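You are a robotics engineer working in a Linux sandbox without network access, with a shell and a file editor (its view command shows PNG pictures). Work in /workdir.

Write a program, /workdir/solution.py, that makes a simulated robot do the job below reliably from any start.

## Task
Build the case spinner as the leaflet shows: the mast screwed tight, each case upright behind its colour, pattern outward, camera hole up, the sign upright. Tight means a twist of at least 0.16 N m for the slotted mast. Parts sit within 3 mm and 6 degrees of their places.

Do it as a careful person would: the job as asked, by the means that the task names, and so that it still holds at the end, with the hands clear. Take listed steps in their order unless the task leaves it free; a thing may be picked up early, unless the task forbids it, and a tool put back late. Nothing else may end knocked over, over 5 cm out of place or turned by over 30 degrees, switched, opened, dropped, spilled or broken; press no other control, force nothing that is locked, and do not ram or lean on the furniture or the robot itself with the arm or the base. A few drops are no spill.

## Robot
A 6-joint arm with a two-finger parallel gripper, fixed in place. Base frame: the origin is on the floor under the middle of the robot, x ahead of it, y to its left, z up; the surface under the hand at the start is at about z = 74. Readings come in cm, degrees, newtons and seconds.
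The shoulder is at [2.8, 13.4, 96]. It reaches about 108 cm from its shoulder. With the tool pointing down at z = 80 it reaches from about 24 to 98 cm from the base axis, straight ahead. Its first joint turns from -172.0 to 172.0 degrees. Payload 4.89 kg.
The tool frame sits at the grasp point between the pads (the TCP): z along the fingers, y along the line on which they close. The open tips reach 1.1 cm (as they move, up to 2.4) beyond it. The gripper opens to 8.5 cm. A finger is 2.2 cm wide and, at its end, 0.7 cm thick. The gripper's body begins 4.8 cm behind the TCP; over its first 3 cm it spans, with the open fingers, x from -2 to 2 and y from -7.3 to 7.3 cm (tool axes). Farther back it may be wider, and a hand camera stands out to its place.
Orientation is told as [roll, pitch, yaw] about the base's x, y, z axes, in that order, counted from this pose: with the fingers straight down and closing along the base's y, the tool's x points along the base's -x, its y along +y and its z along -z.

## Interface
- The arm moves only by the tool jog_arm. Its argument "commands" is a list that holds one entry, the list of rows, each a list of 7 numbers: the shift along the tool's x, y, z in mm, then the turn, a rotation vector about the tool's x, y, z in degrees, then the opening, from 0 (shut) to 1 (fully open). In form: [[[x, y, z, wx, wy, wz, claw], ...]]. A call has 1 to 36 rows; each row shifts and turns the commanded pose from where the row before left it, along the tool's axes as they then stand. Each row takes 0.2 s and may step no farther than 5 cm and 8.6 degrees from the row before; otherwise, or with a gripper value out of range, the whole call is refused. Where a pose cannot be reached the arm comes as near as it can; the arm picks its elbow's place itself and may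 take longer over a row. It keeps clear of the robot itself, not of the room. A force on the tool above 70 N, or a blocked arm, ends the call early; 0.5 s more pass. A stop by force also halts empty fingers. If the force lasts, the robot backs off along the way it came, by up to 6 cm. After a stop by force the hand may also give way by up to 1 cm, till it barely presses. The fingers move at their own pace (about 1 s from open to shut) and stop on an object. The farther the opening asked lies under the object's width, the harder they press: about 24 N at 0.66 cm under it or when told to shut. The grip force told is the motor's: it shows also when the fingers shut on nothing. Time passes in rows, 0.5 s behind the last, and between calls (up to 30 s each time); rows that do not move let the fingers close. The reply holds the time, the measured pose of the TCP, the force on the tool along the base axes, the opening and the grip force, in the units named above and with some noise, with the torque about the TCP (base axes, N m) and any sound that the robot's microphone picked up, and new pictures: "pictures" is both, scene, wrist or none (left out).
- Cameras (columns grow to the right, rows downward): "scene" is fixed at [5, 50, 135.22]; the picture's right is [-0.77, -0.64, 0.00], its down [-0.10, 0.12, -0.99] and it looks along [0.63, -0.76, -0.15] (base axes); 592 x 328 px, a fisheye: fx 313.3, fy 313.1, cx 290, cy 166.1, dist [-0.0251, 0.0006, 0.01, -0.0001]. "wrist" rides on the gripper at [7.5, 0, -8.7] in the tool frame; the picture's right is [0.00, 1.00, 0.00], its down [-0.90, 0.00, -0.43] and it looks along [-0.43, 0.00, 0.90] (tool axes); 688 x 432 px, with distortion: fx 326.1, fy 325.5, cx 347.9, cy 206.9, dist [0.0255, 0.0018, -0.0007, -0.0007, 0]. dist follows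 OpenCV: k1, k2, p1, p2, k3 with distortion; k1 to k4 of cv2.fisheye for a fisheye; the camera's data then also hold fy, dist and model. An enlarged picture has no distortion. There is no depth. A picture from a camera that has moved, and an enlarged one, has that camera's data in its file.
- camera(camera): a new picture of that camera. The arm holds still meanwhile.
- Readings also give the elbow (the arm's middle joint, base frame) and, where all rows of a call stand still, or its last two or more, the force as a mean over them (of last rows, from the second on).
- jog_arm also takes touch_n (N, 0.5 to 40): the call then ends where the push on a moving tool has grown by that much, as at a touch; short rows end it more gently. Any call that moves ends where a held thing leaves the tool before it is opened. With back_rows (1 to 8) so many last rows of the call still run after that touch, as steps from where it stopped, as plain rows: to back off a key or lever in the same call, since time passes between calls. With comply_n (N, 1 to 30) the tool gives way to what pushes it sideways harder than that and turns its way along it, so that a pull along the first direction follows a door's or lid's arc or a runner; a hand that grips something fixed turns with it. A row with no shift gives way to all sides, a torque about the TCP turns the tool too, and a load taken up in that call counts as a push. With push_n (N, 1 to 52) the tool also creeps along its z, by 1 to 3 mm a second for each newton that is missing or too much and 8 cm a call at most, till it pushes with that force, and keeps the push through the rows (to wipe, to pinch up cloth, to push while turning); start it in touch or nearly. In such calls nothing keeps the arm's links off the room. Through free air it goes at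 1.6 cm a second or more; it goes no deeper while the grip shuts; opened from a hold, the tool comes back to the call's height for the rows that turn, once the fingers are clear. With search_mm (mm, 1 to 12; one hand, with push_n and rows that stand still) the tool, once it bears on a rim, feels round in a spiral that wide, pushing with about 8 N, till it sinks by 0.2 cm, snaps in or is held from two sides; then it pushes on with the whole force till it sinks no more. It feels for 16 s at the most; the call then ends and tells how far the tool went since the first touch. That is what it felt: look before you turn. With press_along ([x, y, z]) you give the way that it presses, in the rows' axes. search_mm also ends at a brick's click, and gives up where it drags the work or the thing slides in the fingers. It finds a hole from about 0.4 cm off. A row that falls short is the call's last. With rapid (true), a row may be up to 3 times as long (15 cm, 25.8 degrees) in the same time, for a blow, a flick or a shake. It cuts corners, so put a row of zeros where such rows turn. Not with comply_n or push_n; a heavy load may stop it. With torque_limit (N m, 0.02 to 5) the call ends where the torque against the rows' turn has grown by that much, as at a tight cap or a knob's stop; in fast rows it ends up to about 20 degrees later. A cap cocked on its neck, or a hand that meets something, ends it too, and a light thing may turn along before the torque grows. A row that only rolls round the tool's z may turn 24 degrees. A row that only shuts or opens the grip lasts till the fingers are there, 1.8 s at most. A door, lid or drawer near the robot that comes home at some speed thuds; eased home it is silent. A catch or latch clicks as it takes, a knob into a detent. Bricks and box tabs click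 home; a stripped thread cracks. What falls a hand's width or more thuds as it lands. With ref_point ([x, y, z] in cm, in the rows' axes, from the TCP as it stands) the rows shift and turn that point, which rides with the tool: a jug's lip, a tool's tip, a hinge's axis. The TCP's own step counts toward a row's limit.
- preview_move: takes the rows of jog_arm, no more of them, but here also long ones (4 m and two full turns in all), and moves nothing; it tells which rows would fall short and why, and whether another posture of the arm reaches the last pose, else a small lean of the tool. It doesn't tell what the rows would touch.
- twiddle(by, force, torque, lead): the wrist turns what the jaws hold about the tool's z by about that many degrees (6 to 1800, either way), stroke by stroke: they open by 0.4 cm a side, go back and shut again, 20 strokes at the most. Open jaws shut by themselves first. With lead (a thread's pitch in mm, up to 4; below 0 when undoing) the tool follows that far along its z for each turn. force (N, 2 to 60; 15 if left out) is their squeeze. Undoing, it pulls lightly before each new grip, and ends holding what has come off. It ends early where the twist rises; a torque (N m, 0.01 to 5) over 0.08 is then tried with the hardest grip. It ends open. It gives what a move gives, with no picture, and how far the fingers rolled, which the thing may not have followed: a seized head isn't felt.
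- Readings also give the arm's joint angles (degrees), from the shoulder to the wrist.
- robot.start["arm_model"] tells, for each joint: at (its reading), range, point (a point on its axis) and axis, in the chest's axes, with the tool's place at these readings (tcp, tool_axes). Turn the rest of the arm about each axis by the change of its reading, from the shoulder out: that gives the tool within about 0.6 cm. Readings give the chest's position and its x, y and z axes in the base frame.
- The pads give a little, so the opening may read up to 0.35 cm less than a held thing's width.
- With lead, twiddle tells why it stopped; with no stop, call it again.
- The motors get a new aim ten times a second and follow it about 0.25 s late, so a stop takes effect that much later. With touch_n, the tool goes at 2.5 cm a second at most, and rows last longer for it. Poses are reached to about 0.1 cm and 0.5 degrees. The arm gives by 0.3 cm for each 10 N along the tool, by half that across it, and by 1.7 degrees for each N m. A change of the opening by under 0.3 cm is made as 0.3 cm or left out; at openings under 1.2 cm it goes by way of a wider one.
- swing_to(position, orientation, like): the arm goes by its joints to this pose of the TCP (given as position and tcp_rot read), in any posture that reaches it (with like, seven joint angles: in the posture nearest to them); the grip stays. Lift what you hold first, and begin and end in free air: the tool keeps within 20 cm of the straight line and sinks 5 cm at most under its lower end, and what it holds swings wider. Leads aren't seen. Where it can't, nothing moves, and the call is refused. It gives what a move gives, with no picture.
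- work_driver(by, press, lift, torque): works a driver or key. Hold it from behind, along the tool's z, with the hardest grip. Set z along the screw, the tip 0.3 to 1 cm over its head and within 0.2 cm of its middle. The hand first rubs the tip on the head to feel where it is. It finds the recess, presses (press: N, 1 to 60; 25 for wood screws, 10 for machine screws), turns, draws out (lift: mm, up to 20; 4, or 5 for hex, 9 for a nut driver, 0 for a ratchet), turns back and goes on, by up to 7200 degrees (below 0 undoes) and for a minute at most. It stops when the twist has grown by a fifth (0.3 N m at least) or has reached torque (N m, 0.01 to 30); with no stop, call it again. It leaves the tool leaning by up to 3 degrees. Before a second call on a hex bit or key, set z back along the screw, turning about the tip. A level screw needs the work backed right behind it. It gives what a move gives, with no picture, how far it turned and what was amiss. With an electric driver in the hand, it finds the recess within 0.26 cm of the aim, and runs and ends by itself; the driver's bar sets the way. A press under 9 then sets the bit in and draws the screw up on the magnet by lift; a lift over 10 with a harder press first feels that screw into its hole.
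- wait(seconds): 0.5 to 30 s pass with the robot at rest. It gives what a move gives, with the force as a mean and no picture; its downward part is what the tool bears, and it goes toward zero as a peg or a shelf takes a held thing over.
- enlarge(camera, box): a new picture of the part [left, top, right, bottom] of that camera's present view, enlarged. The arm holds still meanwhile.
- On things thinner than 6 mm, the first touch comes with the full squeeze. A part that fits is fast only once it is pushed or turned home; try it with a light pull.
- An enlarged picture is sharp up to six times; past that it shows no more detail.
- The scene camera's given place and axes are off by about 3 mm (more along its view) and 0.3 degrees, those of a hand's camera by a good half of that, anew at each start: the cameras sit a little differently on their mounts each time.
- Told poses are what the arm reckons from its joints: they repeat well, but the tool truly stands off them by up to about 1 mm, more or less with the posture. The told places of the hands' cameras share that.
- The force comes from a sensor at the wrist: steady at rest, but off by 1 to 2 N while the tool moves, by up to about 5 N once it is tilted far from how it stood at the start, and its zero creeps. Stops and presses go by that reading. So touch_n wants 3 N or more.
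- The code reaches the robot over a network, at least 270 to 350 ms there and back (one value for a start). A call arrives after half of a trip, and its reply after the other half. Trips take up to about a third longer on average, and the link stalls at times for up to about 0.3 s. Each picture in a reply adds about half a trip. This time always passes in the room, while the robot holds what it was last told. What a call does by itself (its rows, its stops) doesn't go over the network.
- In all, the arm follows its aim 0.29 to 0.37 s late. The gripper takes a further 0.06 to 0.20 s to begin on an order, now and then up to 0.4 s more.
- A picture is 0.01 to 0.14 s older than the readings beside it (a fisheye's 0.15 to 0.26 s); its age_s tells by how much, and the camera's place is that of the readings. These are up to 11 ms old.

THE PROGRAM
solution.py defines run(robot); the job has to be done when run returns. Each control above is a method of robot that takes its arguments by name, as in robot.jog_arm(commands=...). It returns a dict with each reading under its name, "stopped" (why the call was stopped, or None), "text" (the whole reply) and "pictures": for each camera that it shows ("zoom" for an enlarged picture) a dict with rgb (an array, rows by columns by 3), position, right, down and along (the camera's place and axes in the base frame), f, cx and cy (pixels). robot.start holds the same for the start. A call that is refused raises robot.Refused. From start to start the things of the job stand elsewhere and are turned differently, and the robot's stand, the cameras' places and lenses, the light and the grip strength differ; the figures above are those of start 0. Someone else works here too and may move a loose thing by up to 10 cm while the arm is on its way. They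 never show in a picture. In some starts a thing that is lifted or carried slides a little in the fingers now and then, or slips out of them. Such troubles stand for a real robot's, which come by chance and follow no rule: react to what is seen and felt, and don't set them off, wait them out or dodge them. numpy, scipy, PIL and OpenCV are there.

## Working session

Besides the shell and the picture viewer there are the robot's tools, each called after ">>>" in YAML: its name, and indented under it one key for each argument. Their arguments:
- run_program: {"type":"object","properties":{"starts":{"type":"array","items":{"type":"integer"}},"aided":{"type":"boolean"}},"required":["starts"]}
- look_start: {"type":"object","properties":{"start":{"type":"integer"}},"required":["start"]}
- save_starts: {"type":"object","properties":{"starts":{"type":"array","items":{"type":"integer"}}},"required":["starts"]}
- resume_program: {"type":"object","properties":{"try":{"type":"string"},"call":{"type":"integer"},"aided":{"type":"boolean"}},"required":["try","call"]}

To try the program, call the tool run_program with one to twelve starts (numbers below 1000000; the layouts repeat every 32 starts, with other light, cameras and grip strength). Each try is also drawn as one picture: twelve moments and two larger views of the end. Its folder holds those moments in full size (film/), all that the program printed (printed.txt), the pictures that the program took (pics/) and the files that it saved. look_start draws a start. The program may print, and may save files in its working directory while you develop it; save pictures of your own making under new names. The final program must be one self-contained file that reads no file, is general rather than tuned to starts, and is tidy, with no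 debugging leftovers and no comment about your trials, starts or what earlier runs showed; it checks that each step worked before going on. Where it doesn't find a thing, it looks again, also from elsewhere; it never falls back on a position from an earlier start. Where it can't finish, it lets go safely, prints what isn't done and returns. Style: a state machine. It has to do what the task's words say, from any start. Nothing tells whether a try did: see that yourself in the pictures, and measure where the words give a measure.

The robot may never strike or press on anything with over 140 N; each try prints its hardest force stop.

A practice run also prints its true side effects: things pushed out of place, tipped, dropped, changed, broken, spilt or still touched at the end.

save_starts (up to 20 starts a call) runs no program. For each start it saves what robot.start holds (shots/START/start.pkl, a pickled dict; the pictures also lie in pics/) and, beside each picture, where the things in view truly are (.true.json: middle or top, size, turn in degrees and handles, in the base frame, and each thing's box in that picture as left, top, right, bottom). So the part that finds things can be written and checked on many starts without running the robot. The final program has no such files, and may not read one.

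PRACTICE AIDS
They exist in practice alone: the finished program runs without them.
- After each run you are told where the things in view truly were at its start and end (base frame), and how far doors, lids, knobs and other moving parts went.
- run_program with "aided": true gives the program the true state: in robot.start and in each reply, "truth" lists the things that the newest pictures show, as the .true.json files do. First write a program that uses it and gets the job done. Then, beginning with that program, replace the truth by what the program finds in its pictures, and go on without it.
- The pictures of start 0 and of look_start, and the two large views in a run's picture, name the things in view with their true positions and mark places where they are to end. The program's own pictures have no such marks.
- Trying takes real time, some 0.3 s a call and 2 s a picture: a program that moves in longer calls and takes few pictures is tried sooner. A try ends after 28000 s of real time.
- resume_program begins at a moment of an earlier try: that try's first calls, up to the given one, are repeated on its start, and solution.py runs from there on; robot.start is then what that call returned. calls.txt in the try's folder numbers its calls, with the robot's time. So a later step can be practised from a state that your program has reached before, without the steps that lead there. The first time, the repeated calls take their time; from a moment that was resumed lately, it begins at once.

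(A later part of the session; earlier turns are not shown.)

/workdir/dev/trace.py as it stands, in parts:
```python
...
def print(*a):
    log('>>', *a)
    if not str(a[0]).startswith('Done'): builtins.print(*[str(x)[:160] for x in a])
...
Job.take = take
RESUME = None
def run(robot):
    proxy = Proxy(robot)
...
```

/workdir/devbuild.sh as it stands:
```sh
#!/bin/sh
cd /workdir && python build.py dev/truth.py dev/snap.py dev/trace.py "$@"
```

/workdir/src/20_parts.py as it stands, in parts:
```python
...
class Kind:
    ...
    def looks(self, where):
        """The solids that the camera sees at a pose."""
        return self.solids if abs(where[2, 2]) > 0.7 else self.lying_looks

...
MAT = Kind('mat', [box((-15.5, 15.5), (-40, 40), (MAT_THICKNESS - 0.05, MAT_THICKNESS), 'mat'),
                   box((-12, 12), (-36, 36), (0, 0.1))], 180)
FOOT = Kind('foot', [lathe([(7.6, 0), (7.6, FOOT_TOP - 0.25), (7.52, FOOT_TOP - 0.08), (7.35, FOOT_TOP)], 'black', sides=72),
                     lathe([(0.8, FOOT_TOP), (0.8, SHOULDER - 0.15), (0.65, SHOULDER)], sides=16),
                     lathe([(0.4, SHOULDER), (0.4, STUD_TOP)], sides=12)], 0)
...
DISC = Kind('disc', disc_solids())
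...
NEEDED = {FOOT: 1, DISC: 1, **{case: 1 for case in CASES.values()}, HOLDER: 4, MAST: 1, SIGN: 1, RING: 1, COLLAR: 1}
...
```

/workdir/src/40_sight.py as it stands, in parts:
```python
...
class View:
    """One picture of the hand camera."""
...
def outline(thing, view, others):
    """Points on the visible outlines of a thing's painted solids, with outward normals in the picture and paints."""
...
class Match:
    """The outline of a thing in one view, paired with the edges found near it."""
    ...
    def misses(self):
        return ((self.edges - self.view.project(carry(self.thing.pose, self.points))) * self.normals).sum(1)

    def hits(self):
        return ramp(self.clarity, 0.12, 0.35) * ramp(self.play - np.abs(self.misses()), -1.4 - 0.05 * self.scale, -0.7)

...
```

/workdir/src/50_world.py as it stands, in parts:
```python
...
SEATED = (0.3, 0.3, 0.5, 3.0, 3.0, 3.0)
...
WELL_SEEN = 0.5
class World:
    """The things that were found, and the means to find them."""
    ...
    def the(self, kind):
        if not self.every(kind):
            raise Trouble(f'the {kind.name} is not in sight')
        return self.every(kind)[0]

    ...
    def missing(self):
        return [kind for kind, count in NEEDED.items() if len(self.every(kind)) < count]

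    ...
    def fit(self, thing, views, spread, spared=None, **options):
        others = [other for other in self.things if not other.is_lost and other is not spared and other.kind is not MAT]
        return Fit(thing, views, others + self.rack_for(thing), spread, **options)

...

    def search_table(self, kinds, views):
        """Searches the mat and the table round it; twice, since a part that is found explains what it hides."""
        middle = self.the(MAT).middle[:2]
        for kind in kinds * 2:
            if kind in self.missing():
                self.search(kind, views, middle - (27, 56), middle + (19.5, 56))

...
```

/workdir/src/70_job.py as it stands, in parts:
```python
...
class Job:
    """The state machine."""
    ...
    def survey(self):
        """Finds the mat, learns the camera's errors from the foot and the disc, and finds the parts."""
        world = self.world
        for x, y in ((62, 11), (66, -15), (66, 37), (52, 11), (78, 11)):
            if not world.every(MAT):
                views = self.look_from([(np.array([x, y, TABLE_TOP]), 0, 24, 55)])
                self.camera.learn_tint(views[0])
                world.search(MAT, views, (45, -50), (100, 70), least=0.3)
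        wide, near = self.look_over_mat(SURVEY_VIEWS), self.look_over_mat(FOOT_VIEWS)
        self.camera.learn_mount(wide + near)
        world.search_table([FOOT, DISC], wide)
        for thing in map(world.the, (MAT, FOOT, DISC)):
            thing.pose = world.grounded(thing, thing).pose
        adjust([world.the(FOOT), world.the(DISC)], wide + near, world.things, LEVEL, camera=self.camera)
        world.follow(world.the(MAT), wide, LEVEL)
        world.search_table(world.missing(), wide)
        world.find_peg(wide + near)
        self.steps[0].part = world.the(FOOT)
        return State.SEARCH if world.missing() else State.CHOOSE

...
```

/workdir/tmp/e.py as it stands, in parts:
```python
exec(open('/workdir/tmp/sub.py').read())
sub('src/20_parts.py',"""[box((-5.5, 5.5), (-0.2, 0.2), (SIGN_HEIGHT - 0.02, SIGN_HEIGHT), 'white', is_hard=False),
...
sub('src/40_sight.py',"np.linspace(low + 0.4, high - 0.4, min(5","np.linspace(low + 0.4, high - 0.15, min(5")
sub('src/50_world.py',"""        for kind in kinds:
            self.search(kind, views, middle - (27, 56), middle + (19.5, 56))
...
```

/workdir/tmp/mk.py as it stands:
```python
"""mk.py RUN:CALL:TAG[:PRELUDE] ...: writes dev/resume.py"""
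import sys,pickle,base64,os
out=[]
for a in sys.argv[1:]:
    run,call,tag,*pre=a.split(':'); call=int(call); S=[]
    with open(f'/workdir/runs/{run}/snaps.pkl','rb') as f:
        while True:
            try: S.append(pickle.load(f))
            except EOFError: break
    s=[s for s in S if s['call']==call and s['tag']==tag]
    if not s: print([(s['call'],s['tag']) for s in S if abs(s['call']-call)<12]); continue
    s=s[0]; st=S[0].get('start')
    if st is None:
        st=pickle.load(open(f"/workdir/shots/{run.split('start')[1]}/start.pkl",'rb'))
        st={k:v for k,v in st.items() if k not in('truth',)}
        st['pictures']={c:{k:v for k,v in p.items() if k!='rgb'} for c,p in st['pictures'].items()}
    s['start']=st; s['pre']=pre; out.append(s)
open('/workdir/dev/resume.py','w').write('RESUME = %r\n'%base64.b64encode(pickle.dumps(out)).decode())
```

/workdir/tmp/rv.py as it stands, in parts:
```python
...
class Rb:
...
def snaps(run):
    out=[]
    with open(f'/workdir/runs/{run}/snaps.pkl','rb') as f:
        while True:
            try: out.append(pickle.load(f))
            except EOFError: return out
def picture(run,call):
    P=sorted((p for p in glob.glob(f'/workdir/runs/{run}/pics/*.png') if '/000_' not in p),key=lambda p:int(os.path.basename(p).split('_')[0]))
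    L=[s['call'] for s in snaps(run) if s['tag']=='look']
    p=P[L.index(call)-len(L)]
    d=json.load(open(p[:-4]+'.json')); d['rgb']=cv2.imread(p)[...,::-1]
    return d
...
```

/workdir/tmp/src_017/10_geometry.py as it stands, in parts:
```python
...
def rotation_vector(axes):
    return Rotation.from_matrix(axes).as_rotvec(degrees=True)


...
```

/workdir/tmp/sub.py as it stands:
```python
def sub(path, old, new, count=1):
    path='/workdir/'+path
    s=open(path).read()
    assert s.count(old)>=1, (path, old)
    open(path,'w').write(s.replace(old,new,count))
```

View /workdir/tmp/a.png

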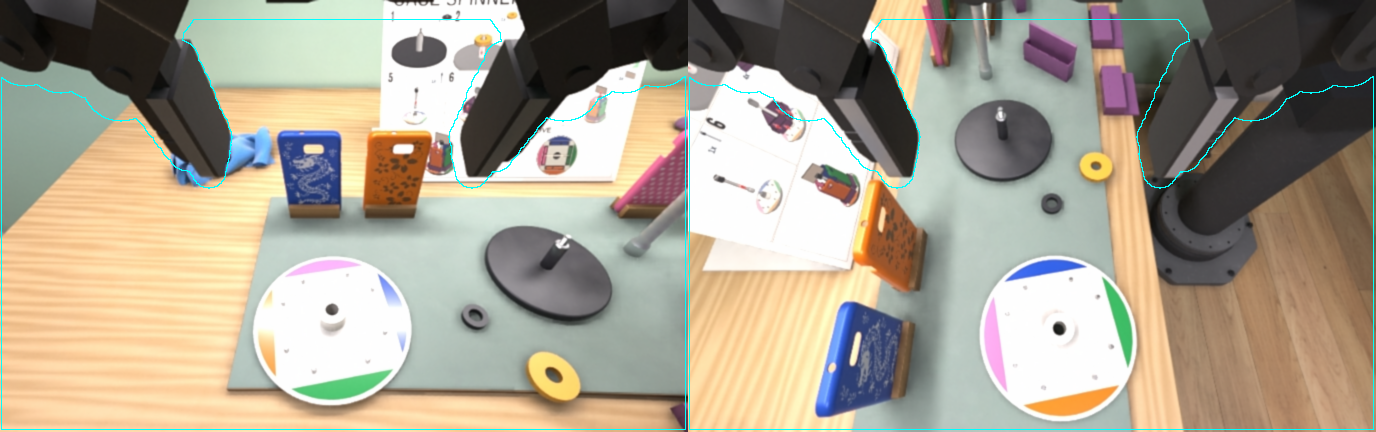

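```bash
cd /workdir && sed -n '1,/^class Match/p' src/40_sight.py | sed -n '/^PAINTS\|^def paint\|^class View/,$p' | head -150
```

```text
class View:
    """One picture of the hand camera."""

    def __init__(self, picture, camera, reading, width):
        self.camera, self.reading, self.told = camera, reading, told_place(picture)
        self.rgb = cv2.GaussianBlur(picture['rgb'].astype(np.float32), (0, 0), 0.6)
        self.focal = np.array([picture['f'], picture.get('fy', picture['f'])])
        self.centre = np.array([picture['cx'], picture['cy']])
        self.bulge = picture.get('dist', np.zeros(4))[:4]
        self.maps = {}
        clear = np.zeros(self.rgb.shape[:2], np.uint8)
        clear[2:int(0.955 * len(clear)), 2:-2] = 1
        fingers = hand_balls(round(min(FULL_OPENING, width), 1))
        fingers = fingers[(fingers[:, 2] > -9) & (fingers[:, 0] < 3)]
        centres = carry(self.tool, fingers[:, :3])
        depths = carry(inverse(self.eye), centres)[:, 2]
        for pixel, depth, radius in zip(self.project(centres), depths, fingers[:, 3]):
            if depth > 2:
                cv2.circle(clear, tuple(map(int, pixel)), int(self.focal[0] * (radius + 0.27) / depth), 0, -1)
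        self.clear = clear

    @property
    def eye(self):
        return self.told @ self.camera.error

    @property
    def tool(self):
        return self.told @ inverse(self.camera.mount)

    def project(self, points):
        local = carry(inverse(self.eye), points)
        flat = np.clip(local[..., :2] / np.maximum(local[..., 2:], 1e-3), -4, 4)
        x, y = flat[..., 0], flat[..., 1]
        k1, k2, p1, p2 = self.bulge
        square = x * x + y * y
        gain = 1 + square * (k1 + k2 * square) + 2 * (p1 * y + p2 * x)
        return np.stack([x * gain + p2 * square, y * gain + p1 * square], -1) * self.focal + self.centre

    def shows(self, pixels):
        """Which pixels lie in the picture and are not covered by the fingers."""
        height, width = self.clear.shape
        return self.clear[np.clip(pixels[..., 1], 0, height - 1).astype(int),
                          np.clip(pixels[..., 0], 0, width - 1).astype(int)] > 0

    def paint(self, name):
        """How much each pixel looks like a paint, from 0 to 1."""
        if not self.maps:
            red, blue, light = log_colours(cv2.GaussianBlur(self.rgb, (0, 0), 0.6))
            red, blue = red - self.camera.tint[0], blue - self.camera.tint[1]
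            chroma = np.hypot(red, blue)
            on_mat = light[(chroma < 0.03) & (self.clear > 0)]
            light = light - (np.percentile(on_mat, 60) if len(on_mat) > 2000 else np.percentile(light, 55))
            self.maps = {'hue': np.degrees(np.arctan2(blue, red)), 'chroma': chroma, 'light': light,
                         'grey': 0.77 * red + 0.64 * blue, 'warm': 0.64 * red - 0.77 * blue}
        if name not in self.maps:
            self.maps[name] = self.likeness(name, *(self.maps[key] for key in ('hue', 'chroma', 'light', 'grey', 'warm')))
        return self.maps[name]

    @staticmethod
    def likeness(name, hue, chroma, light, grey, warm):
        if name in HUES:
            low, high, least = HUES[name]
            return ramp(hue, low - 4, low + 4) * ramp(-hue, -high - 4, -high + 4) * ramp(chroma, least, least + 0.15)
        dull = ramp(-chroma, -0.32, -0.22)
        if name == 'mat':
            return ramp(-chroma, -0.08, -0.04) * ramp(light, -1.2, -0.8)
        if name == 'white':
            return dull * ramp(light, -0.05, 0.25) * np.maximum(ramp(chroma, 0.03, 0.07), ramp(light, 0.25, 0.35))
        if name == 'paper':
            return dull * ramp(chroma, 0.05, 0.09) * ramp(light, -1.1, -0.8)
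        if name == 'gleam':
            return dull * ramp(grey, 0.02, 0.08)
        if name == 'metal':
            return dull * np.maximum(ramp(np.abs(light), 0.12, 0.35), ramp(chroma, 0.03, 0.07))
        neutral = ramp(grey, 0.04, 0.09) * ramp(-np.abs(warm), -0.14, -0.07) * ramp(-light, -0.2, 0.05)
        return dull * np.maximum(neutral, ramp(-light, 0.9, 1.3))


def first_hits(things, eye, rays):
    """For each ray: how far it goes, and the paint that it meets."""
    depths, paints = np.full(len(rays), np.inf), np.full(len(rays), None)

    def passing(centre, radius, directions):
        return centre @ centre - np.maximum(directions @ centre, 0) ** 2 < radius ** 2

    for thing in things:
        if not passing(thing.middle - eye, thing.kind.radius, rays).any():
            continue
        local_eye, local_rays = carry(inverse(thing.pose), eye), rays @ thing.pose[:3, :3]
        for solid in thing.kind.looks(thing.pose):
            near = np.flatnonzero(passing(solid.centre - local_eye, solid.radius, local_rays))
            if len(near):
                entries = solid.entry(local_eye, local_rays[near])
                is_first = entries < depths[near]
                depths[near[is_first]], paints[near[is_first]] = entries[is_first], solid.paint
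    return depths, paints


def outline(thing, view, others):
    """Points on the visible outlines of a thing's painted solids, with outward normals in the picture and paints."""
    eye = view.eye
    points, tangents, paints = [], [], []
    for solid in thing.kind.looks(thing.pose):
        corners = carry(thing.pose, solid.points)
        if solid.paint is None or ((corners - eye[:3, 3]) @ eye[:3, 2]).min() < 2:
            continue
        local = carry(inverse(eye), corners)
        flat = local[:, :2] / local[:, 2:] * view.focal
        loop = cv2.convexHull(flat.astype(np.float32), returnPoints=False)[:, 0]
        after = np.roll(loop, -1)
        lengths = np.linalg.norm(flat[after] - flat[loop], axis=1)
        ends = np.cumsum(lengths)
        marks = np.arange(1.0, ends[-1], max(3.0, ends[-1] / 110))
        side = np.searchsorted(ends, marks)
        steps = (corners[after] - corners[loop])[side]
        points.append(corners[after][side] - steps * ((ends[side] - marks) / lengths[side])[:, None])
        tangents.append(unit(steps))
        paints += [solid.paint] * len(marks)
    if not paints:
        return np.zeros((0, 3)), np.zeros((0, 2)), np.array([], object)
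    points, tangents, paints = np.vstack(points), np.vstack(tangents), np.array(paints, object)
    pixels = view.project(points)
    along = unit(view.project(points + 0.02 * tangents) - pixels)
    normals = np.stack([along[:, 1], -along[:, 0]], -1)
    keep = view.shows(pixels + 3 * normals) & view.shows(pixels - 3 * normals)
    points, tangents, normals, paints = points[keep], tangents[keep], normals[keep], paints[keep]
    reach = np.linalg.norm(points - eye[:3, 3], axis=1)
    rays = (points - eye[:3, 3]) / reach[:, None]
    outward = unit(np.cross(tangents, rays)) / view.focal[0]
    depths, met = first_hits([thing, *others], eye[:3, 3], unit(np.vstack([rays + k * outward for k in (-1.0, 0.3, 2.5)])))
    (inner, _, outer), (inner_paint, near_paint, outer_paint) = np.split(depths, 3), np.split(met, 3)
    keep = ((inner_paint == paints) & (inner > reach - 2 * thing.kind.radius)
            & (near_paint != paints) & (outer_paint != paints) & (outer > reach - 0.5))
    return points[keep], normals[keep], paints[keep]


def find_edges(view, pixels, normals, paints, radius):
    """Along each normal: the offset of the likeliest border of the paint, and how clear it is from 0 to 1."""
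    offsets = np.arange(-radius - 3, radius + 4)
    lines = pixels[:, None] + offsets[None, :, None] * normals[:, None]
    aside = normals[:, None, ::-1] * (1, -1)
    colours = sum(sample(view.rgb, lines + step * aside) for step in (-1, 0, 1)) / 3
    likeness = np.zeros(lines.shape[:2])
    for paint in set(paints):
        likeness[paints == paint] = sample(view.paint(paint), lines[paints == paint])
    colours[paints == 'gleam'] = 100 + 60 * likeness[paints == 'gleam', :, None]
    slope = np.linalg.norm(colours[:, 4:-2] - colours[:, 2:-4], axis=-1)
    contrast = slope / (colours[:, 3:-3].mean(-1) + 25)
    inside = np.maximum(likeness[:, 1:-5], likeness[:, 2:-4])
    outside = np.minimum(likeness[:, 5:-1], likeness[:, 6:])
```

```bash
cd /workdir && cat > tmp/q.py <<'EOF'
exec(open('/workdir/tmp/t7.py').read().split("if __name__=='__main__':\n  for d")[0])
_s=World.search
def search(w,kind,views,lo,hi,least=0.5): return _s(w,kind,views,lo,hi,0.3 if kind in (DISC,FOOT,MAT) else least)
World.search=search
run='017_start155'; S=snaps(run); L=looks(run,'survey'); job=Job(Rb()); job.camera.mount=[s for s in S if s['tag']=='look'][0]['cam'][0]
V=[View(picture(run,c),job.camera,x['told'],x['width']) for c in L[:12] for x in S if x['call']==c and x['tag']=='look']
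it=iter(V); job.look_from=lambda sights:[v for _,v in zip(sights,it)]
job.survey(); W=job.world; d=W.the(DISC)
print([k.name for k in W.missing()], d.middle, job.camera.error[:3,3], rotation_vector(job.camera.error[:3,:3]))
for v in V[1:]:
    o=[t for t in W.things if t is not d and t.kind is not MAT]; m=Match(d,v,o,0.2); p=outline(d,v,o)[2]
    if len(p)>30: print({k:(int((p==k).sum()),round(m.hits()[p==k].mean(),2),round(np.median(m.clarity[p==k]),2),round(np.median(m.misses()[p==k]),1)) for k in sorted(set(p))})
print([(t.kind.name,round(W.fit(t,V[1:8],SEATED,reaches=(0.2,)).support,2)) for t in W.things if t.kind in NEEDED])
EOF
OMP_NUM_THREADS=1 python tmp/q.py | sed 's/np.float64//g; s/np.str_//g'
```

```text
[] [57.   45.22 76.1 ] [0.19 0.07 0.29] [-0.    0.11  0.02]
{'blue': (57, (0.49), (0.27), (-0.9)), 'green': (72, (0.98), (1.0), (-0.6)), 'orange': (60, (0.33), (0.2), (-0.9)), 'pink': (53, (0.25), (0.2), (-0.9)), 'white': (110, (0.99), (0.99), (0.5))}
{'blue': (58, (0.9), (1.0), (-0.4)), 'green': (65, (0.97), (1.0), (-0.4)), 'orange': (68, (0.86), (1.0), (-0.5)), 'pink': (67, (0.36), (0.2), (-0.6)), 'white': (110, (1.0), (1.0), (0.2))}
{'blue': (58, (0.78), (1.0), (-0.6)), 'green': (37, (0.95), (1.0), (-0.6)), 'pink': (48, (0.21), (0.2), (-1.1)), 'white': (63, (0.96), (0.97), (0.3))}
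{'blue': (41, (0.78), (1.0), (-0.5)), 'green': (29, (0.9), (1.0), (-0.6)), 'pink': (22, (0.28), (0.2), (-0.7)), 'white': (58, (0.97), (0.96), (0.4))}
{'blue': (29, (0.73), (1.0), (-0.3)), 'green': (16, (0.9), (1.0), (-0.7)), 'pink': (5, (0.15), (0.2), (-1.1)), 'white': (18, (0.98), (1.0), (0.5))}
{'blue': (51, (0.73), (0.94), (-0.8)), 'green': (44, (0.87), (1.0), (-0.6)), 'orange': (20, (0.73), (0.91), (-0.9)), 'white': (68, (0.96), (0.72), (0.5))}
{'blue': (68, (0.82), (1.0), (-0.6)), 'green': (53, (0.94), (1.0), (-0.7)), 'orange': (32, (0.75), (0.95), (-0.8)), 'pink': (1, (0.0), (0.1), (0.6)), 'white': (88, (0.94), (0.81), (0.6))}
[('foot', (0.96)), ('disc', (0.75)), ('blue case', (0.91)), ('pink case', (0.8)), ('orange case', (0.84)), ('green case', (0.84)), ('holder', (0.96)), ('holder', (0.89)), ('holder', (0.7)), ('holder', (0.79)), ('mast', (0.89)), ('sign', (0.9)), ('ring', (0.8)), ('collar', (0.87))]
```

```bash
cd /workdir && cat > tmp/ed.py <<'EOF'
exec(open('/workdir/tmp/sub.py').read())
sub('src/50_world.py', "def search_table(self, kinds, views):", "def search_table(self, kinds, views, least=WELL_SEEN):")
sub('src/50_world.py', "middle + (19.5, 56))", "middle + (19.5, 56), least)")
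sub('src/70_job.py', "world.search_table([FOOT, DISC], wide)", "world.search_table([FOOT, DISC], wide, least=0.3)")
sub('dev/trace.py', "RESUME = None", "RESUME = None\nMOST_SETBACKS = 7")
EOF
python tmp/ed.py && ./devbuild.sh && cp -r src tmp/src_027
```

```text
(no output)
```

>>> run_program:
  starts: [162,163,165,169,173,174,176,181,184,187,188,189]
  aided: true

```text
start 162: the program ran to its end; ended at 363 s after 171 calls; force stops 0; side effects: none; picture: runs/027_start162/film.png
truly, at the start (base frame, cm): wide bearing ring middle [61.0, 8.6, 75.2], turned -158.0 degrees; small collar middle [70.4, 17.9, 75.2], turned -69.0 degrees; case holder middle [68.8, -33.4, 77.8], turned -7.0 degrees; orange flower case middle [85.8, 26.5, 82.3], turned -90.0 degrees; case holder middle [61.2, -24.9, 77.8], turned 47.0 degrees; green star case middle [85.8, -25.5, 82.3], turned -90.0 degrees; case holder middle [54.5, -9.4, 74.9], turned 85.0 degrees; blue dragon case middle [85.8, 38.5, 82.3], turned -90.0 degrees; case holder middle [73.1, -21.7, 77.8], turned 88.0 degrees; pink dotted case middle [85.8, -13.5, 82.3], turned -90.0 degrees; spinner disc middle [63.2, 33.7, 76.1], turned 114.0 degrees; shop sign middle [78.0, -21.5, 77.8], turned -90.0 degrees; slotted mast middle [76.6, -5.5, 76.2], turned 174.0 degrees
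truly, at the end (base frame, cm): small collar middle [74.5, 6.4, 79.9], turned -9.0 degrees; case holder middle [68.8, -33.4, 77.8], turned -7.0 degrees; orange flower case middle [85.8, 26.5, 82.3], turned -90.0 degrees; case holder middle [61.2, -24.9, 77.8], turned 47.0 degrees; green star case middle [85.8, -25.5, 82.3], turned -90.0 degrees; case holder middle [54.5, -9.4, 74.9], turned 85.0 degrees; blue dragon case middle [85.8, 38.5, 82.3], turned -90.0 degrees; case holder middle [73.1, -21.7, 77.8], turned 88.0 degrees; pink dotted case middle [85.8, -13.5, 82.3], turned -90.0 degrees; spinner disc middle [74.5, 6.5, 78.2], turned 89.0 degrees; shop sign middle [78.0, -21.5, 77.8], turned -90.0 degrees; slotted mast middle [76.6, -6.0, 76.2], turned -104.0 degrees; spinner foot middle [74.5, 6.5, 78.4], turned -90.0 degrees; spinner work mat middle [74.5, 6.5, 75.6], turned -90.0 degrees; leaflet middle [104.0, 6.5, 87.3], turned -90.0 degrees; black dummy phone middle [102.3, 11.1, 143.5], turned -92.0 degrees
Trouble in state CHOOSE: there is no way to put the mast on the post
Trouble in state CHOOSE: there is no way to put the mast on the post
Trouble in state CHOOSE: there is no way to put the mast on the post
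Trouble in state CHOOSE: there is no way to put the mast on the post
Trouble in state CHOOSE: there is no way to put the mast on the post
Trouble in state CHOOSE: there is no way to put the mast on the post
Trouble in state CHOOSE: there is no way to put the mast on the post
Not done: the mast on the post, the holder behind blue, the holder behind pink, the holder behind orange, the holder behind green, the blue case in its holder, the pink c

start 163: the program ran to its end; ended at 1415 s after 598 calls; force stops 0; side effects: none; picture: runs/027_start163/film.png
truly, at the start (base frame, cm): wide bearing ring middle [50.7, 2.6, 75.2], turned 75.0 degrees; small collar middle [55.5, 24.9, 75.2], turned 58.0 degrees; case holder middle [47.0, -8.2, 77.0], turned -79.0 degrees; orange flower case middle [75.8, 31.5, 82.3], turned -90.0 degrees; case holder middle [53.0, -20.5, 77.8], turned -90.0 degrees; green star case middle [75.8, -20.5, 82.3], turned -90.0 degrees; case holder middle [45.4, -22.6, 77.0], turned 96.0 degrees; blue dragon case middle [75.8, 43.5, 82.3], turned -90.0 degrees; case holder middle [59.4, -21.5, 77.8], turned 41.0 degrees; pink dotted case middle [75.8, -8.5, 82.3], turned -90.0 degrees; spinner disc middle [57.9, 40.5, 76.1], turned 103.0 degrees; shop sign middle [68.0, -16.5, 77.8], turned -90.0 degrees; slotted mast middle [68.3, -3.8, 76.2], turned 112.0 degrees; spinner foot middle [64.5, 11.5, 78.4], turned -90.0 degrees; spinner work mat middle [64.5, 11.5, 75.6], turned -90.0 degrees
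truly, at the end (base frame, cm): small collar middle [64.5, 11.5, 79.9], turned 59.0 degrees; case holder middle [69.6, 8.6, 80.3], turned 61.0 degrees; orange flower case middle [75.7, 31.5, 82.3], turned -90.0 degrees; case holder middle [61.8, 6.4, 80.3], turned -29.0 degrees; green star case middle [75.7, -20.5, 82.3], turned -90.0 degrees; case holder middle [67.3, 16.6, 80.3], turned 151.0 degrees; blue dragon case middle [47.9, 20.2, 75.2], turned -115.0 degrees; case holder middle [61.4, 13.2, 80.4], turned -119.0 degrees; pink dotted case middle [61.6, 6.1, 85.7], turned -29.0 degrees; spinner disc middle [64.5, 11.5, 78.2], turned 61.0 degrees; shop sign middle [68.0, -16.5, 77.8], turned -90.0 degrees; slotted mast middle [64.5, 11.5, 88.4], turned 136.0 degrees; spinner work mat middle [64.5, 11.5, 75.6], turned -90.0 degrees; leaflet middle [94.0, 11.5, 87.3], turned -90.0 degrees; black dummy phone middle [92.3, 16.1, 143.5], turned -92.0 degrees; white dummy phone middle [92.3, 24.7, 143.5], turned -87.0 degrees
Trouble in state LOWER: the arm was stopped: stopped in row 8: the arm was blocked (forearm on something outside); the commanded pose is now the measured one
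Trouble in state LOWER: the arm was stopped: stopped in row 9: the arm was blocked (forearm on something outside); the commanded pose is now the measured one
Trouble in state LOWER: the arm was stopped: stopped in row 8: the arm was blocked (forearm on something outside); the commanded pose is now the measured one
Trouble in state CHECK: the blue case in its holder is not as it should be
Trouble in state CHECK: the blue case in its holder is not as it should be
No longer in its place: the holder behind blue
Trouble in state CHOOSE: there is no way to put the holder behind blue
Trouble in state CHOOSE: there is no way to put the holder behind blue
Not done: the holder behind blue, the blue case in its holder, the orange case in its holder, the green case in its holder, the sign in the slot

start 165: the program ran to its end; ended at 1067 s after 398 calls; force stops 0; side effects: none; picture: runs/027_start165/film.png
truly, at the start (base frame, cm): wide bearing ring middle [51.1, 26.3, 75.2], turned 77.0 degrees; small collar middle [61.0, 35.0, 75.2], turned -90.0 degrees; case holder middle [44.4, 12.5, 74.9], turned -98.0 degrees; orange flower case middle [75.8, 41.5, 82.3], turned -90.0 degrees; case holder middle [51.4, -15.8, 77.8], turned 81.0 degrees; green star case middle [75.8, -10.5, 82.3], turned -90.0 degrees; case holder middle [46.8, -0.2, 77.0], turned -79.0 degrees; blue dragon case middle [75.8, 53.5, 82.3], turned -90.0 degrees; case holder middle [59.2, -12.9, 77.8], turned -112.0 degrees; pink dotted case middle [75.8, 1.5, 82.3], turned -90.0 degrees; spinner disc middle [56.2, 51.7, 76.1], turned 67.0 degrees; shop sign middle [68.0, -6.5, 77.8], turned -90.0 degrees; slotted mast middle [68.0, 7.5, 82.7], turned -90.0 degrees
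truly, at the end (base frame, cm): small collar middle [64.5, 21.5, 79.9], turned -120.0 degrees; case holder middle [69.5, 24.5, 80.3], turned 121.0 degrees; orange flower case middle [67.7, 16.3, 85.8], turned 31.0 degrees; case holder middle [61.6, 26.5, 80.3], turned -149.0 degrees; green star case middle [69.8, 24.7, 85.8], turned 121.0 degrees; case holder middle [59.6, 18.5, 80.3], turned -59.0 degrees; blue dragon case middle [61.5, 26.8, 85.8], turned -149.0 degrees; case holder middle [67.5, 16.6, 80.3], turned 31.0 degrees; pink dotted case middle [59.3, 18.3, 85.8], turned -59.0 degrees; spinner disc middle [64.5, 21.5, 78.2], turned 31.0 degrees; shop sign middle [64.5, 21.6, 97.7], turned 97.0 degrees; slotted mast middle [64.5, 21.5, 88.4], turned -83.0 degrees; spinner work mat middle [64.5, 21.5, 75.6], turned -90.0 degrees; small pink argyle case middle [92.3, 16.9, 143.4], turned -92.0 degrees; small clear argyle case middle [92.3, 8.3, 143.4], turned -88.0 degrees
The case spinner is built.

start 169: the program ran to its end; ended at 1042 s after 400 calls; force stops 0; side effects: none; picture: runs/027_start169/film.png
truly, at the start (base frame, cm): wide bearing ring middle [66.4, 14.5, 75.2], turned 175.0 degrees; small collar middle [80.0, 22.4, 75.2], turned 79.0 degrees; case holder middle [67.8, -17.4, 77.8], turned 125.0 degrees; orange flower case middle [90.8, 31.5, 82.3], turned -90.0 degrees; case holder middle [75.2, -7.5, 77.8], turned -4.0 degrees; green star case middle [90.8, -20.5, 82.3], turned -90.0 degrees; case holder middle [60.8, -16.3, 77.0], turned -90.0 degrees; blue dragon case middle [90.8, 43.5, 82.3], turned -90.0 degrees; case holder middle [78.0, -23.0, 77.8], turned -58.0 degrees; pink dotted case middle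 [90.8, -8.5, 82.3], turned -90.0 degrees; spinner disc middle [72.8, 41.0, 76.1], turned 55.0 degrees; shop sign middle [83.0, -16.5, 77.8], turned -90.0 degrees; slotted mast middle [83.0, -2.5, 82.7], turned -90.0 degrees; spinner foot middle [79.5, 11.5, 78.4], turned -90.0 degrees; spinner work mat middle [79.5, 11.5, 75.6], turned -90.0 degrees
truly, at the end (base frame, cm): case holder middle [76.6, 16.6, 80.3], turned -151.0 degrees; orange flower case middle [82.6, 6.3, 85.8], turned 30.0 degrees; case holder middle [82.4, 6.5, 80.3], turned 30.0 degrees; green star case middle [84.8, 14.6, 85.8], turned 120.0 degrees; case holder middle [84.6, 14.4, 80.3], turned 120.0 degrees; blue dragon case middle [76.5, 16.7, 85.8], turned -151.0 degrees; case holder middle [74.5, 8.7, 80.3], turned -60.0 degrees; pink dotted case middle [74.2, 8.6, 85.8], turned -60.0 degrees; spinner disc middle [79.6, 11.5, 78.2], turned 30.0 degrees; shop sign middle [79.5, 11.4, 97.7], turned -82.0 degrees; slotted mast middle [79.5, 11.5, 88.4], turned -82.0 degrees; spinner work mat middle [79.5, 11.5, 75.6], turned -90.0 degrees; leaflet middle [109.0, 11.5, 87.3], turned -90.0 degrees; black dummy phone middle [107.3, 16.1, 143.5], turned -92.0 degrees; white dummy phone middle [107.3, 24.7, 143.5], turned -87.0 degrees
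Trouble in state TAKE: the disc is not between the fingers
The case spinner is built.

start 173: the program ran to its end; ended at 964 s after 359 calls; force stops 0; side effects: none; picture: runs/027_start173/film.png
truly, at the start (base frame, cm): wide bearing ring middle [50.5, 27.8, 75.2], turned 57.0 degrees; small collar middle [62.0, 28.6, 75.2], turned 43.0 degrees; case holder middle [52.0, 0.6, 77.8], turned 12.0 degrees; orange flower case middle [75.8, 36.5, 82.3], turned -90.0 degrees; case holder middle [55.6, -20.5, 77.8], turned 121.0 degrees; green star case middle [75.8, -15.5, 82.3], turned -90.0 degrees; case holder middle [46.5, 12.8, 77.5], turned 44.0 degrees; blue dragon case middle [75.8, 48.5, 82.3], turned -90.0 degrees; case holder middle [63.6, -11.9, 77.8], turned 92.0 degrees; pink dotted case middle [75.8, -3.5, 82.3], turned -90.0 degrees; spinner disc middle [58.4, 46.7, 76.1], turned -107.0 degrees; shop sign middle [68.0, -11.5, 77.8], turned -90.0 degrees; slotted mast middle [68.0, 2.5, 82.7], turned -90.0 degrees; spinner foot middle [64.5, 16.5, 78.4], turned -90.0 degrees; spinner work mat middle [64.5, 16.5, 75.6], turned -90.0 degrees
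truly, at the end (base frame, cm): small collar middle [64.4, 16.4, 79.9], turned 102.0 degrees; case holder middle [69.3, 13.3, 80.3], turned 57.0 degrees; orange flower case middle [59.3, 19.8, 85.8], turned -123.0 degrees; case holder middle [67.6, 21.3, 80.3], turned 147.0 degrees; green star case middle [61.2, 11.2, 85.8], turned -32.0 degrees; case holder middle [61.3, 11.6, 80.3], turned -32.0 degrees; blue dragon case middle [69.4, 13.2, 85.8], turned 57.0 degrees; case holder middle [59.6, 19.6, 80.3], turned -123.0 degrees; pink dotted case middle [67.8, 21.6, 85.8], turned 147.0 degrees; spinner disc middle [64.4, 16.4, 78.2], turned -123.0 degrees; shop sign middle [64.4, 16.5, 97.7], turned -85.0 degrees; slotted mast middle [64.4, 16.5, 88.4], turned -85.0 degrees; spinner work mat middle [64.5, 16.5, 75.6], turned -90.0 degrees; leaflet middle [94.0, 16.5, 87.3], turned -90.0 degrees; black dummy phone middle [92.3, 21.1, 143.5], turned -92.0 degrees; white dummy phone middle [92.3, 29.7, 143.5], turned -87.0 degrees
The case spinner is built.

start 174: the program ran to its end; ended at 1776 s after 714 calls; force stops 0; side effects: none; picture: runs/027_start174/film.png
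truly, at the start (base frame, cm): wide bearing ring middle [78.6, 14.2, 75.2], turned 131.0 degrees; small collar middle [61.0, 25.0, 75.2], turned -90.0 degrees; case holder middle [50.8, -32.5, 74.9], turned 7.0 degrees; orange flower case middle [75.8, 31.5, 82.3], turned -90.0 degrees; case holder middle [49.3, -22.2, 77.8], turned -25.0 degrees; green star case middle [75.8, -20.5, 82.3], turned -90.0 degrees; case holder middle [62.6, -4.4, 77.8], turned 75.0 degrees; blue dragon case middle [75.8, 43.5, 82.3], turned -90.0 degrees; case holder middle [63.4, -15.2, 77.8], turned -62.0 degrees; pink dotted case middle [75.8, -8.5, 82.3], turned -90.0 degrees; spinner disc middle [60.0, 39.5, 76.1], turned -70.0 degrees; shop sign middle [68.0, -16.5, 77.8], turned -90.0 degrees; slotted mast middle [68.0, -2.5, 82.7], turned -90.0 degrees
truly, at the end (base frame, cm): small collar middle [64.6, 11.5, 79.9], turned -64.0 degrees; case holder middle [70.3, 11.4, 80.3], turned 89.0 degrees; orange flower case middle [58.4, 11.7, 85.8], turned -91.0 degrees; case holder middle [64.4, 5.7, 80.3], turned -1.0 degrees; green star case middle [56.6, -22.5, 75.4], turned 60.0 degrees; case holder middle [64.7, 17.3, 80.3], turned 179.0 degrees; blue dragon case middle [70.6, 11.3, 85.8], turned 89.0 degrees; case holder middle [58.7, 11.6, 80.3], turned -91.0 degrees; pink dotted case middle [80.1, -8.5, 81.1], turned -90.0 degrees; spinner disc middle [64.5, 11.5, 78.2], turned -91.0 degrees; shop sign middle [68.0, -16.5, 77.8], turned -90.0 degrees; slotted mast middle [64.5, 11.5, 88.4], turned -81.0 degrees; spinner work mat middle [64.5, 11.5, 75.6], turned -90.0 degrees
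Trouble in state CARRY: the green case slipped out of the fingers
Trouble in state LOWER: the green case does not go into its place
Trouble in state LOWER: the green case does not go into its place
Trouble in state CARRY: the green case slipped out of the fingers
Trouble in state LOWER: the green case does not go into its place
Trouble in state CARRY: the green case slipped out of the fingers
Trouble in state LOWER: the green case does not go into its place
Not done: the pink case in its holder, the green case in its holder, the sign in the slot

start 176: the program ran to its end; ended at 968 s after 367 calls; force stops 0; side effects: none; picture: runs/027_start176/film.png
truly, at the start (base frame, cm): wide bearing ring middle [67.0, 21.7, 75.2], turned -57.0 degrees; small collar middle [76.0, 23.8, 75.2], turned -179.0 degrees; case holder middle [76.6, -9.3, 77.8], turned -75.0 degrees; orange flower case middle [90.8, 31.5, 82.3], turned -90.0 degrees; case holder middle [69.2, -26.5, 77.8], turned -127.0 degrees; green star case middle [90.8, -20.5, 82.3], turned -90.0 degrees; case holder middle [64.3, -0.6, 77.8], turned 0.0 degrees; blue dragon case middle [90.8, 43.5, 82.3], turned -90.0 degrees; case holder middle [75.0, -20.5, 77.8], turned -90.0 degrees; pink dotted case middle [90.8, -8.5, 82.3], turned -90.0 degrees; spinner disc middle [75.0, 39.5, 76.1], turned -70.0 degrees; shop sign middle [83.0, -16.5, 77.8], turned -90.0 degrees; slotted mast middle [83.0, -2.5, 82.7], turned -90.0 degrees; spinner foot middle [79.5, 11.5, 78.4], turned -90.0 degrees; spinner work mat middle [79.5, 11.5, 75.6], turned -90.0 degrees
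truly, at the end (base frame, cm): small collar middle [79.5, 11.5, 79.9], turned -154.0 degrees; case holder middle [85.4, 11.3, 80.3], turned 88.0 degrees; orange flower case middle [73.4, 11.6, 85.8], turned -92.0 degrees; case holder middle [79.7, 17.2, 80.3], turned 178.0 degrees; green star case middle [79.2, 5.3, 85.8], turned -2.0 degrees; case holder middle [79.3, 5.6, 80.3], turned -2.0 degrees; blue dragon case middle [85.7, 11.2, 85.8], turned 88.0 degrees; case holder middle [73.7, 11.6, 80.3], turned -92.0 degrees; pink dotted case middle [79.8, 17.6, 85.8], turned 178.0 degrees; spinner disc middle [79.5, 11.5, 78.2], turned -92.0 degrees; shop sign middle [79.5, 11.4, 97.7], turned -85.0 degrees; slotted mast middle [79.5, 11.5, 88.4], turned -85.0 degrees; spinner work mat middle [79.5, 11.5, 75.6], turned -90.0 degrees; leaflet middle [109.0, 11.5, 87.3], turned -90.0 degrees; black dummy phone middle [107.3, 16.1, 143.5], turned -92.0 degrees; white dummy phone middle [107.3, 24.7, 143.5], turned -87.0 degrees
The case spinner is built.

start 181: the program ran to its end; ended at 1120 s after 427 calls; force stops 0; side effects: none; picture: runs/027_start181/film.png
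truly, at the start (base frame, cm): wide bearing ring middle [51.9, 24.6, 75.2], turned 30.0 degrees; small collar middle [61.0, 30.0, 75.2], turned -90.0 degrees; case holder middle [53.0, 1.3, 77.8], turned -27.0 degrees; orange flower case middle [75.8, 36.5, 82.3], turned -90.0 degrees; case holder middle [49.5, -15.6, 77.8], turned -65.0 degrees; green star case middle [75.8, -15.5, 82.3], turned -90.0 degrees; case holder middle [60.7, -6.6, 77.8], turned -22.0 degrees; blue dragon case middle [75.8, 48.5, 82.3], turned -90.0 degrees; case holder middle [60.6, -18.3, 77.8], turned -11.0 degrees; pink dotted case middle [75.8, -3.5, 82.3], turned -90.0 degrees; spinner disc middle [60.0, 44.5, 76.1], turned -70.0 degrees; shop sign middle [68.0, -11.5, 77.8], turned -90.0 degrees; slotted mast middle [67.3, 4.5, 76.2], turned 30.0 degrees; spinner foot middle [64.5, 16.5, 78.4], turned -90.0 degrees; spinner work mat middle [64.5, 16.5, 75.6], turned -90.0 degrees
truly, at the end (base frame, cm): small collar middle [64.5, 16.5, 79.9], turned -146.0 degrees; case holder middle [64.6, 10.7, 80.3], turned 1.0 degrees; orange flower case middle [58.4, 16.5, 85.8], turned -89.0 degrees; case holder middle [64.5, 22.3, 80.3], turned -179.0 degrees; green star case middle [64.7, 10.4, 85.8], turned 1.0 degrees; case holder middle [58.8, 16.5, 80.3], turned -89.0 degrees; blue dragon case middle [70.7, 16.6, 85.8], turned 90.0 degrees; case holder middle [70.4, 16.6, 80.3], turned 90.0 degrees; pink dotted case middle [64.6, 22.6, 85.8], turned -179.0 degrees; spinner disc middle [64.5, 16.5, 78.2], turned -89.0 degrees; shop sign middle [64.6, 16.5, 97.7], turned -45.0 degrees; slotted mast middle [64.5, 16.5, 88.4], turned -45.0 degrees; spinner work mat middle [64.5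, 16.5, 75.6], turned -90.0 degrees; leaflet middle [94.0, 16.5, 87.3], turned -90.0 degrees; black dummy phone middle [92.3, 21.1, 143.5], turned -92.0 degrees; white dummy phone middle [92.3, 29.7, 143.5], turned -87.0 degrees
Trouble in state TAKE: the ring slipped out of the fingers
Trouble in state TAKE: the mast is not between the fingers
The case spinner is built.

start 184: the program ran to its end; ended at 1115 s after 420 calls; force stops 0; side effects: none; picture: runs/027_start184/film.png
truly, at the start (base frame, cm): wide bearing ring middle [60.5, -2.2, 75.2], turned -95.0 degrees; small collar middle [71.0, 15.0, 75.2], turned -90.0 degrees; case holder middle [55.7, -23.8, 77.0], turned 109.0 degrees; orange flower case middle [85.8, 21.5, 82.3], turned -90.0 degrees; case holder middle [91.8, -40.3, 77.0], turned -157.0 degrees; green star case middle [85.8, -30.5, 82.3], turned -90.0 degrees; case holder middle [60.5, -35.1, 77.8], turned 108.0 degrees; blue dragon case middle [85.8, 33.5, 82.3], turned -90.0 degrees; case holder middle [70.7, -26.5, 77.8], turned 114.0 degrees; pink dotted case middle [85.8, -18.5, 82.3], turned -90.0 degrees; spinner disc middle [63.0, 32.1, 76.1], turned 68.0 degrees; shop sign middle [78.0, -26.5, 77.8], turned -90.0 degrees; slotted mast middle [78.0, -12.5, 82.7], turned -90.0 degrees
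truly, at the end (base frame, cm): small collar middle [74.5, 1.5, 79.9], turned -61.0 degrees; case holder middle [77.5, -3.5, 80.3], turned 30.0 degrees; orange flower case middle [77.6, -3.8, 85.8], turned 30.0 degrees; case holder middle [69.5, -1.5, 80.3], turned -59.0 degrees; green star case middle [79.8, 4.7, 85.8], turned 121.0 degrees; case holder middle [79.5, 4.4, 80.3], turned 121.0 degrees; blue dragon case middle [71.3, 6.8, 85.8], turned -150.0 degrees; case holder middle [71.5, 6.5, 80.3], turned -150.0 degrees; pink dotted case middle [69.3, -1.7, 85.8], turned -59.0 degrees; spinner disc middle [74.5, 1.5, 78.2], turned 30.0 degrees; shop sign middle [74.5, 1.5, 97.7], turned -82.0 degrees; slotted mast middle [74.5, 1.5, 88.4], turned -82.0 degrees; spinner work mat middle [74.5, 1.5, 75.6], turned -90.0 degrees; leaflet middle [104.0, 1.5, 87.3], turned -90.0 degrees; black dummy phone middle [102.3, 6.1, 143.5], turned -92.0 degrees; white dummy phone middle [102.3, 14.7, 143.5], turned -87.0 degrees
Trouble in state CARRY: the holder slipped out of the fingers
Trouble in state CHECK: the holder behind pink is not as it should be
The case spinner is built.

start 187: the program ran to its end; ended at 1217 s after 478 calls; force stops 0; side effects: none; picture: runs/027_start187/film.png
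truly, at the start (base frame, cm): wide bearing ring middle [50.4, 21.7, 75.2], turned 60.0 degrees; small collar middle [57.2, 27.9, 75.2], turned -40.0 degrees; case holder middle [45.0, 5.9, 74.9], turned 90.0 degrees; orange flower case middle [75.8, 36.5, 82.3], turned -90.0 degrees; case holder middle [57.2, 0.6, 77.8], turned 143.0 degrees; green star case middle [75.8, -15.5, 82.3], turned -90.0 degrees; case holder middle [45.8, -9.8, 74.9], turned 89.0 degrees; blue dragon case middle [75.8, 48.5, 82.3], turned -90.0 degrees; case holder middle [63.3, -18.4, 77.8], turned -74.0 degrees; pink dotted case middle [75.8, -3.5, 82.3], turned -90.0 degrees; spinner disc middle [56.9, 45.3, 76.1], turned -169.0 degrees; shop sign middle [68.0, -11.5, 77.8], turned -90.0 degrees; slotted mast middle [68.0, 2.5, 82.7], turned -90.0 degrees; spinner foot middle [64.5, 16.5, 78.4], turned -90.0 degrees; spinner work mat middle [64.5, 16.5, 75.6], turned -90.0 degrees
truly, at the end (base frame, cm): small collar middle [64.4, 16.4, 79.9], turned -11.0 degrees; case holder middle [69.3, 13.4, 80.3], turned 58.0 degrees; orange flower case middle [67.7, 21.6, 85.8], turned 147.0 degrees; case holder middle [67.5, 21.3, 80.3], turned 147.0 degrees; green star case middle [59.2, 19.7, 85.8], turned -122.0 degrees; case holder middle [59.6, 19.5, 80.3], turned -122.0 degrees; blue dragon case middle [61.1, 11.3, 85.8], turned -32.0 degrees; case holder middle [61.4, 11.5, 80.3], turned -32.0 degrees; pink dotted case middle [69.6, 13.2, 85.8], turned 58.0 degrees; spinner disc middle [64.4, 16.4, 78.2], turned 148.0 degrees; shop sign middle [64.4, 16.4, 97.7], turned -83.0 degrees; slotted mast middle [64.4, 16.4, 88.4], turned -83.0 degrees; spinner work mat middle [64.5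, 16.5, 75.6], turned -90.0 degrees; leaflet middle [94.0, 16.5, 87.3], turned -90.0 degrees
Trouble in state CARRY: the holder slipped out of the fingers
The case spinner is built.

start 188: the program ran to its end; ended at 1110 s after 435 calls; force stops 0; side effects: none; picture: runs/027_start188/film.png
truly, at the start (base frame, cm): wide bearing ring middle [60.4, 25.4, 75.2], turned -4.0 degrees; small collar middle [67.6, 27.5, 75.2], turned 95.0 degrees; case holder middle [66.4, 4.0, 77.8], turned -165.0 degrees; orange flower case middle [85.8, 36.5, 82.3], turned -90.0 degrees; case holder middle [55.7, 0.4, 77.0], turned 88.0 degrees; green star case middle [85.8, -15.5, 82.3], turned -90.0 degrees; case holder middle [54.4, 15.2, 75.1], turned 53.0 degrees; blue dragon case middle [85.8, 48.5, 82.3], turned -90.0 degrees; case holder middle [73.2, -13.9, 77.8], turned -122.0 degrees; pink dotted case middle [85.8, -3.5, 82.3], turned -90.0 degrees; spinner disc middle [64.6, 42.8, 76.1], turned 180.0 degrees; shop sign middle [78.0, -11.5, 77.8], turned -90.0 degrees; slotted mast middle [75.6, 2.8, 76.2], turned 139.0 degrees; spinner foot middle [74.5, 16.5, 78.4], turned -90.0 degrees; spinner work mat middle [74.5, 16.5, 75.6], turned -90.0 degrees
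truly, at the end (base frame, cm): small collar middle [74.5, 16.5, 79.9], turned 123.0 degrees; case holder middle [77.6, 21.4, 80.3], turned 149.0 degrees; orange flower case middle [77.8, 21.7, 85.8], turned 149.0 degrees; case holder middle [79.5, 13.5, 80.3], turned 59.0 degrees; green star case middle [69.4, 19.7, 85.8], turned -121.0 degrees; case holder middle [71.6, 11.6, 80.3], turned -31.0 degrees; blue dragon case middle [71.4, 11.3, 85.8], turned -31.0 degrees; case holder middle [69.6, 19.5, 80.3], turned -121.0 degrees; pink dotted case middle [79.8, 13.4, 85.8], turned 59.0 degrees; spinner disc middle [74.6, 16.5, 78.2], turned 149.0 degrees; shop sign middle [74.6, 16.5, 97.7], turned 43.0 degrees; slotted mast middle [74.5, 16.5, 88.4], turned 43.0 degrees; spinner work mat middle [74.5, 16.5, 75.6], turned -90.0 degrees; leaflet middle [104.0, 16.5, 87.3], turned -90.0 degrees; small pink argyle case middle [102.3, 11.9, 143.4], turned -92.0 degrees; small clear argyle case middle [102.3, 3.3, 143.4], turned -88.0 degrees
The case spinner is built.

start 189: the program ran to its end; ended at 1240 s after 474 calls; force stops 0; side effects: none; picture: runs/027_start189/film.png
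truly, at the start (base frame, cm): wide bearing ring middle [51.2, 17.6, 75.2], turned 175.0 degrees; small collar middle [64.9, 19.5, 75.2], turned -180.0 degrees; case holder middle [56.3, -6.8, 77.8], turned 156.0 degrees; orange flower case middle [75.8, 26.5, 82.3], turned -90.0 degrees; case holder middle [45.7, -37.8, 74.9], turned 108.0 degrees; green star case middle [75.8, -25.5, 82.3], turned -90.0 degrees; case holder middle [46.1, -22.8, 77.0], turned 109.0 degrees; blue dragon case middle [75.8, 38.5, 82.3], turned -90.0 degrees; case holder middle [62.2, -26.1, 77.8], turned -146.0 degrees; pink dotted case middle [75.8, -13.5, 82.3], turned -90.0 degrees; spinner disc middle [53.3, 32.8, 76.1], turned -173.0 degrees; shop sign middle [68.0, -21.5, 77.8], turned -90.0 degrees; slotted mast middle [69.6, -6.4, 76.2], turned -4.0 degrees; spinner foot middle [64.5, 6.5, 78.4], turned -90.0 degrees; spinner work mat middle [64.5, 6.5, 75.6], turned -90.0 degrees
truly, at the end (base frame, cm): small collar middle [64.6, 6.5, 79.9], turned 102.0 degrees; case holder middle [67.4, 11.5, 80.3], turned 150.0 degrees; orange flower case middle [67.6, 11.8, 85.8], turned 150.0 degrees; case holder middle [69.6, 3.7, 80.3], turned 61.0 degrees; green star case middle [59.2, 9.4, 85.8], turned -119.0 degrees; case holder middle [59.5, 9.3, 80.3], turned -119.0 degrees; blue dragon case middle [61.6, 1.1, 85.8], turned -29.0 degrees; case holder middle [61.7, 1.4, 80.3], turned -29.0 degrees; pink dotted case middle [70.0, 3.6, 85.8], turned 61.0 degrees; spinner disc middle [64.5, 6.5, 78.2], turned 151.0 degrees; shop sign middle [64.6, 6.5, 97.7], turned -51.0 degrees; slotted mast middle [64.5, 6.5, 88.4], turned -51.0 degrees; spinner work mat middle [64.5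, 6.5, 75.6], turned -90.0 degrees; black dummy phone middle [92.3, 11.1, 143.5], turned -92.0 degrees; white dummy phone middle [92.3, 19.7, 143.5], turned -87.0 degrees; leaflet middle [98.8, 5.5, 87.3], turned -91.0 degrees
Trouble in state TAKE: the holder slipped out of the fingers
Trouble in state CARRY: the holder slipped out of the fingers
The case spinner is built.
```

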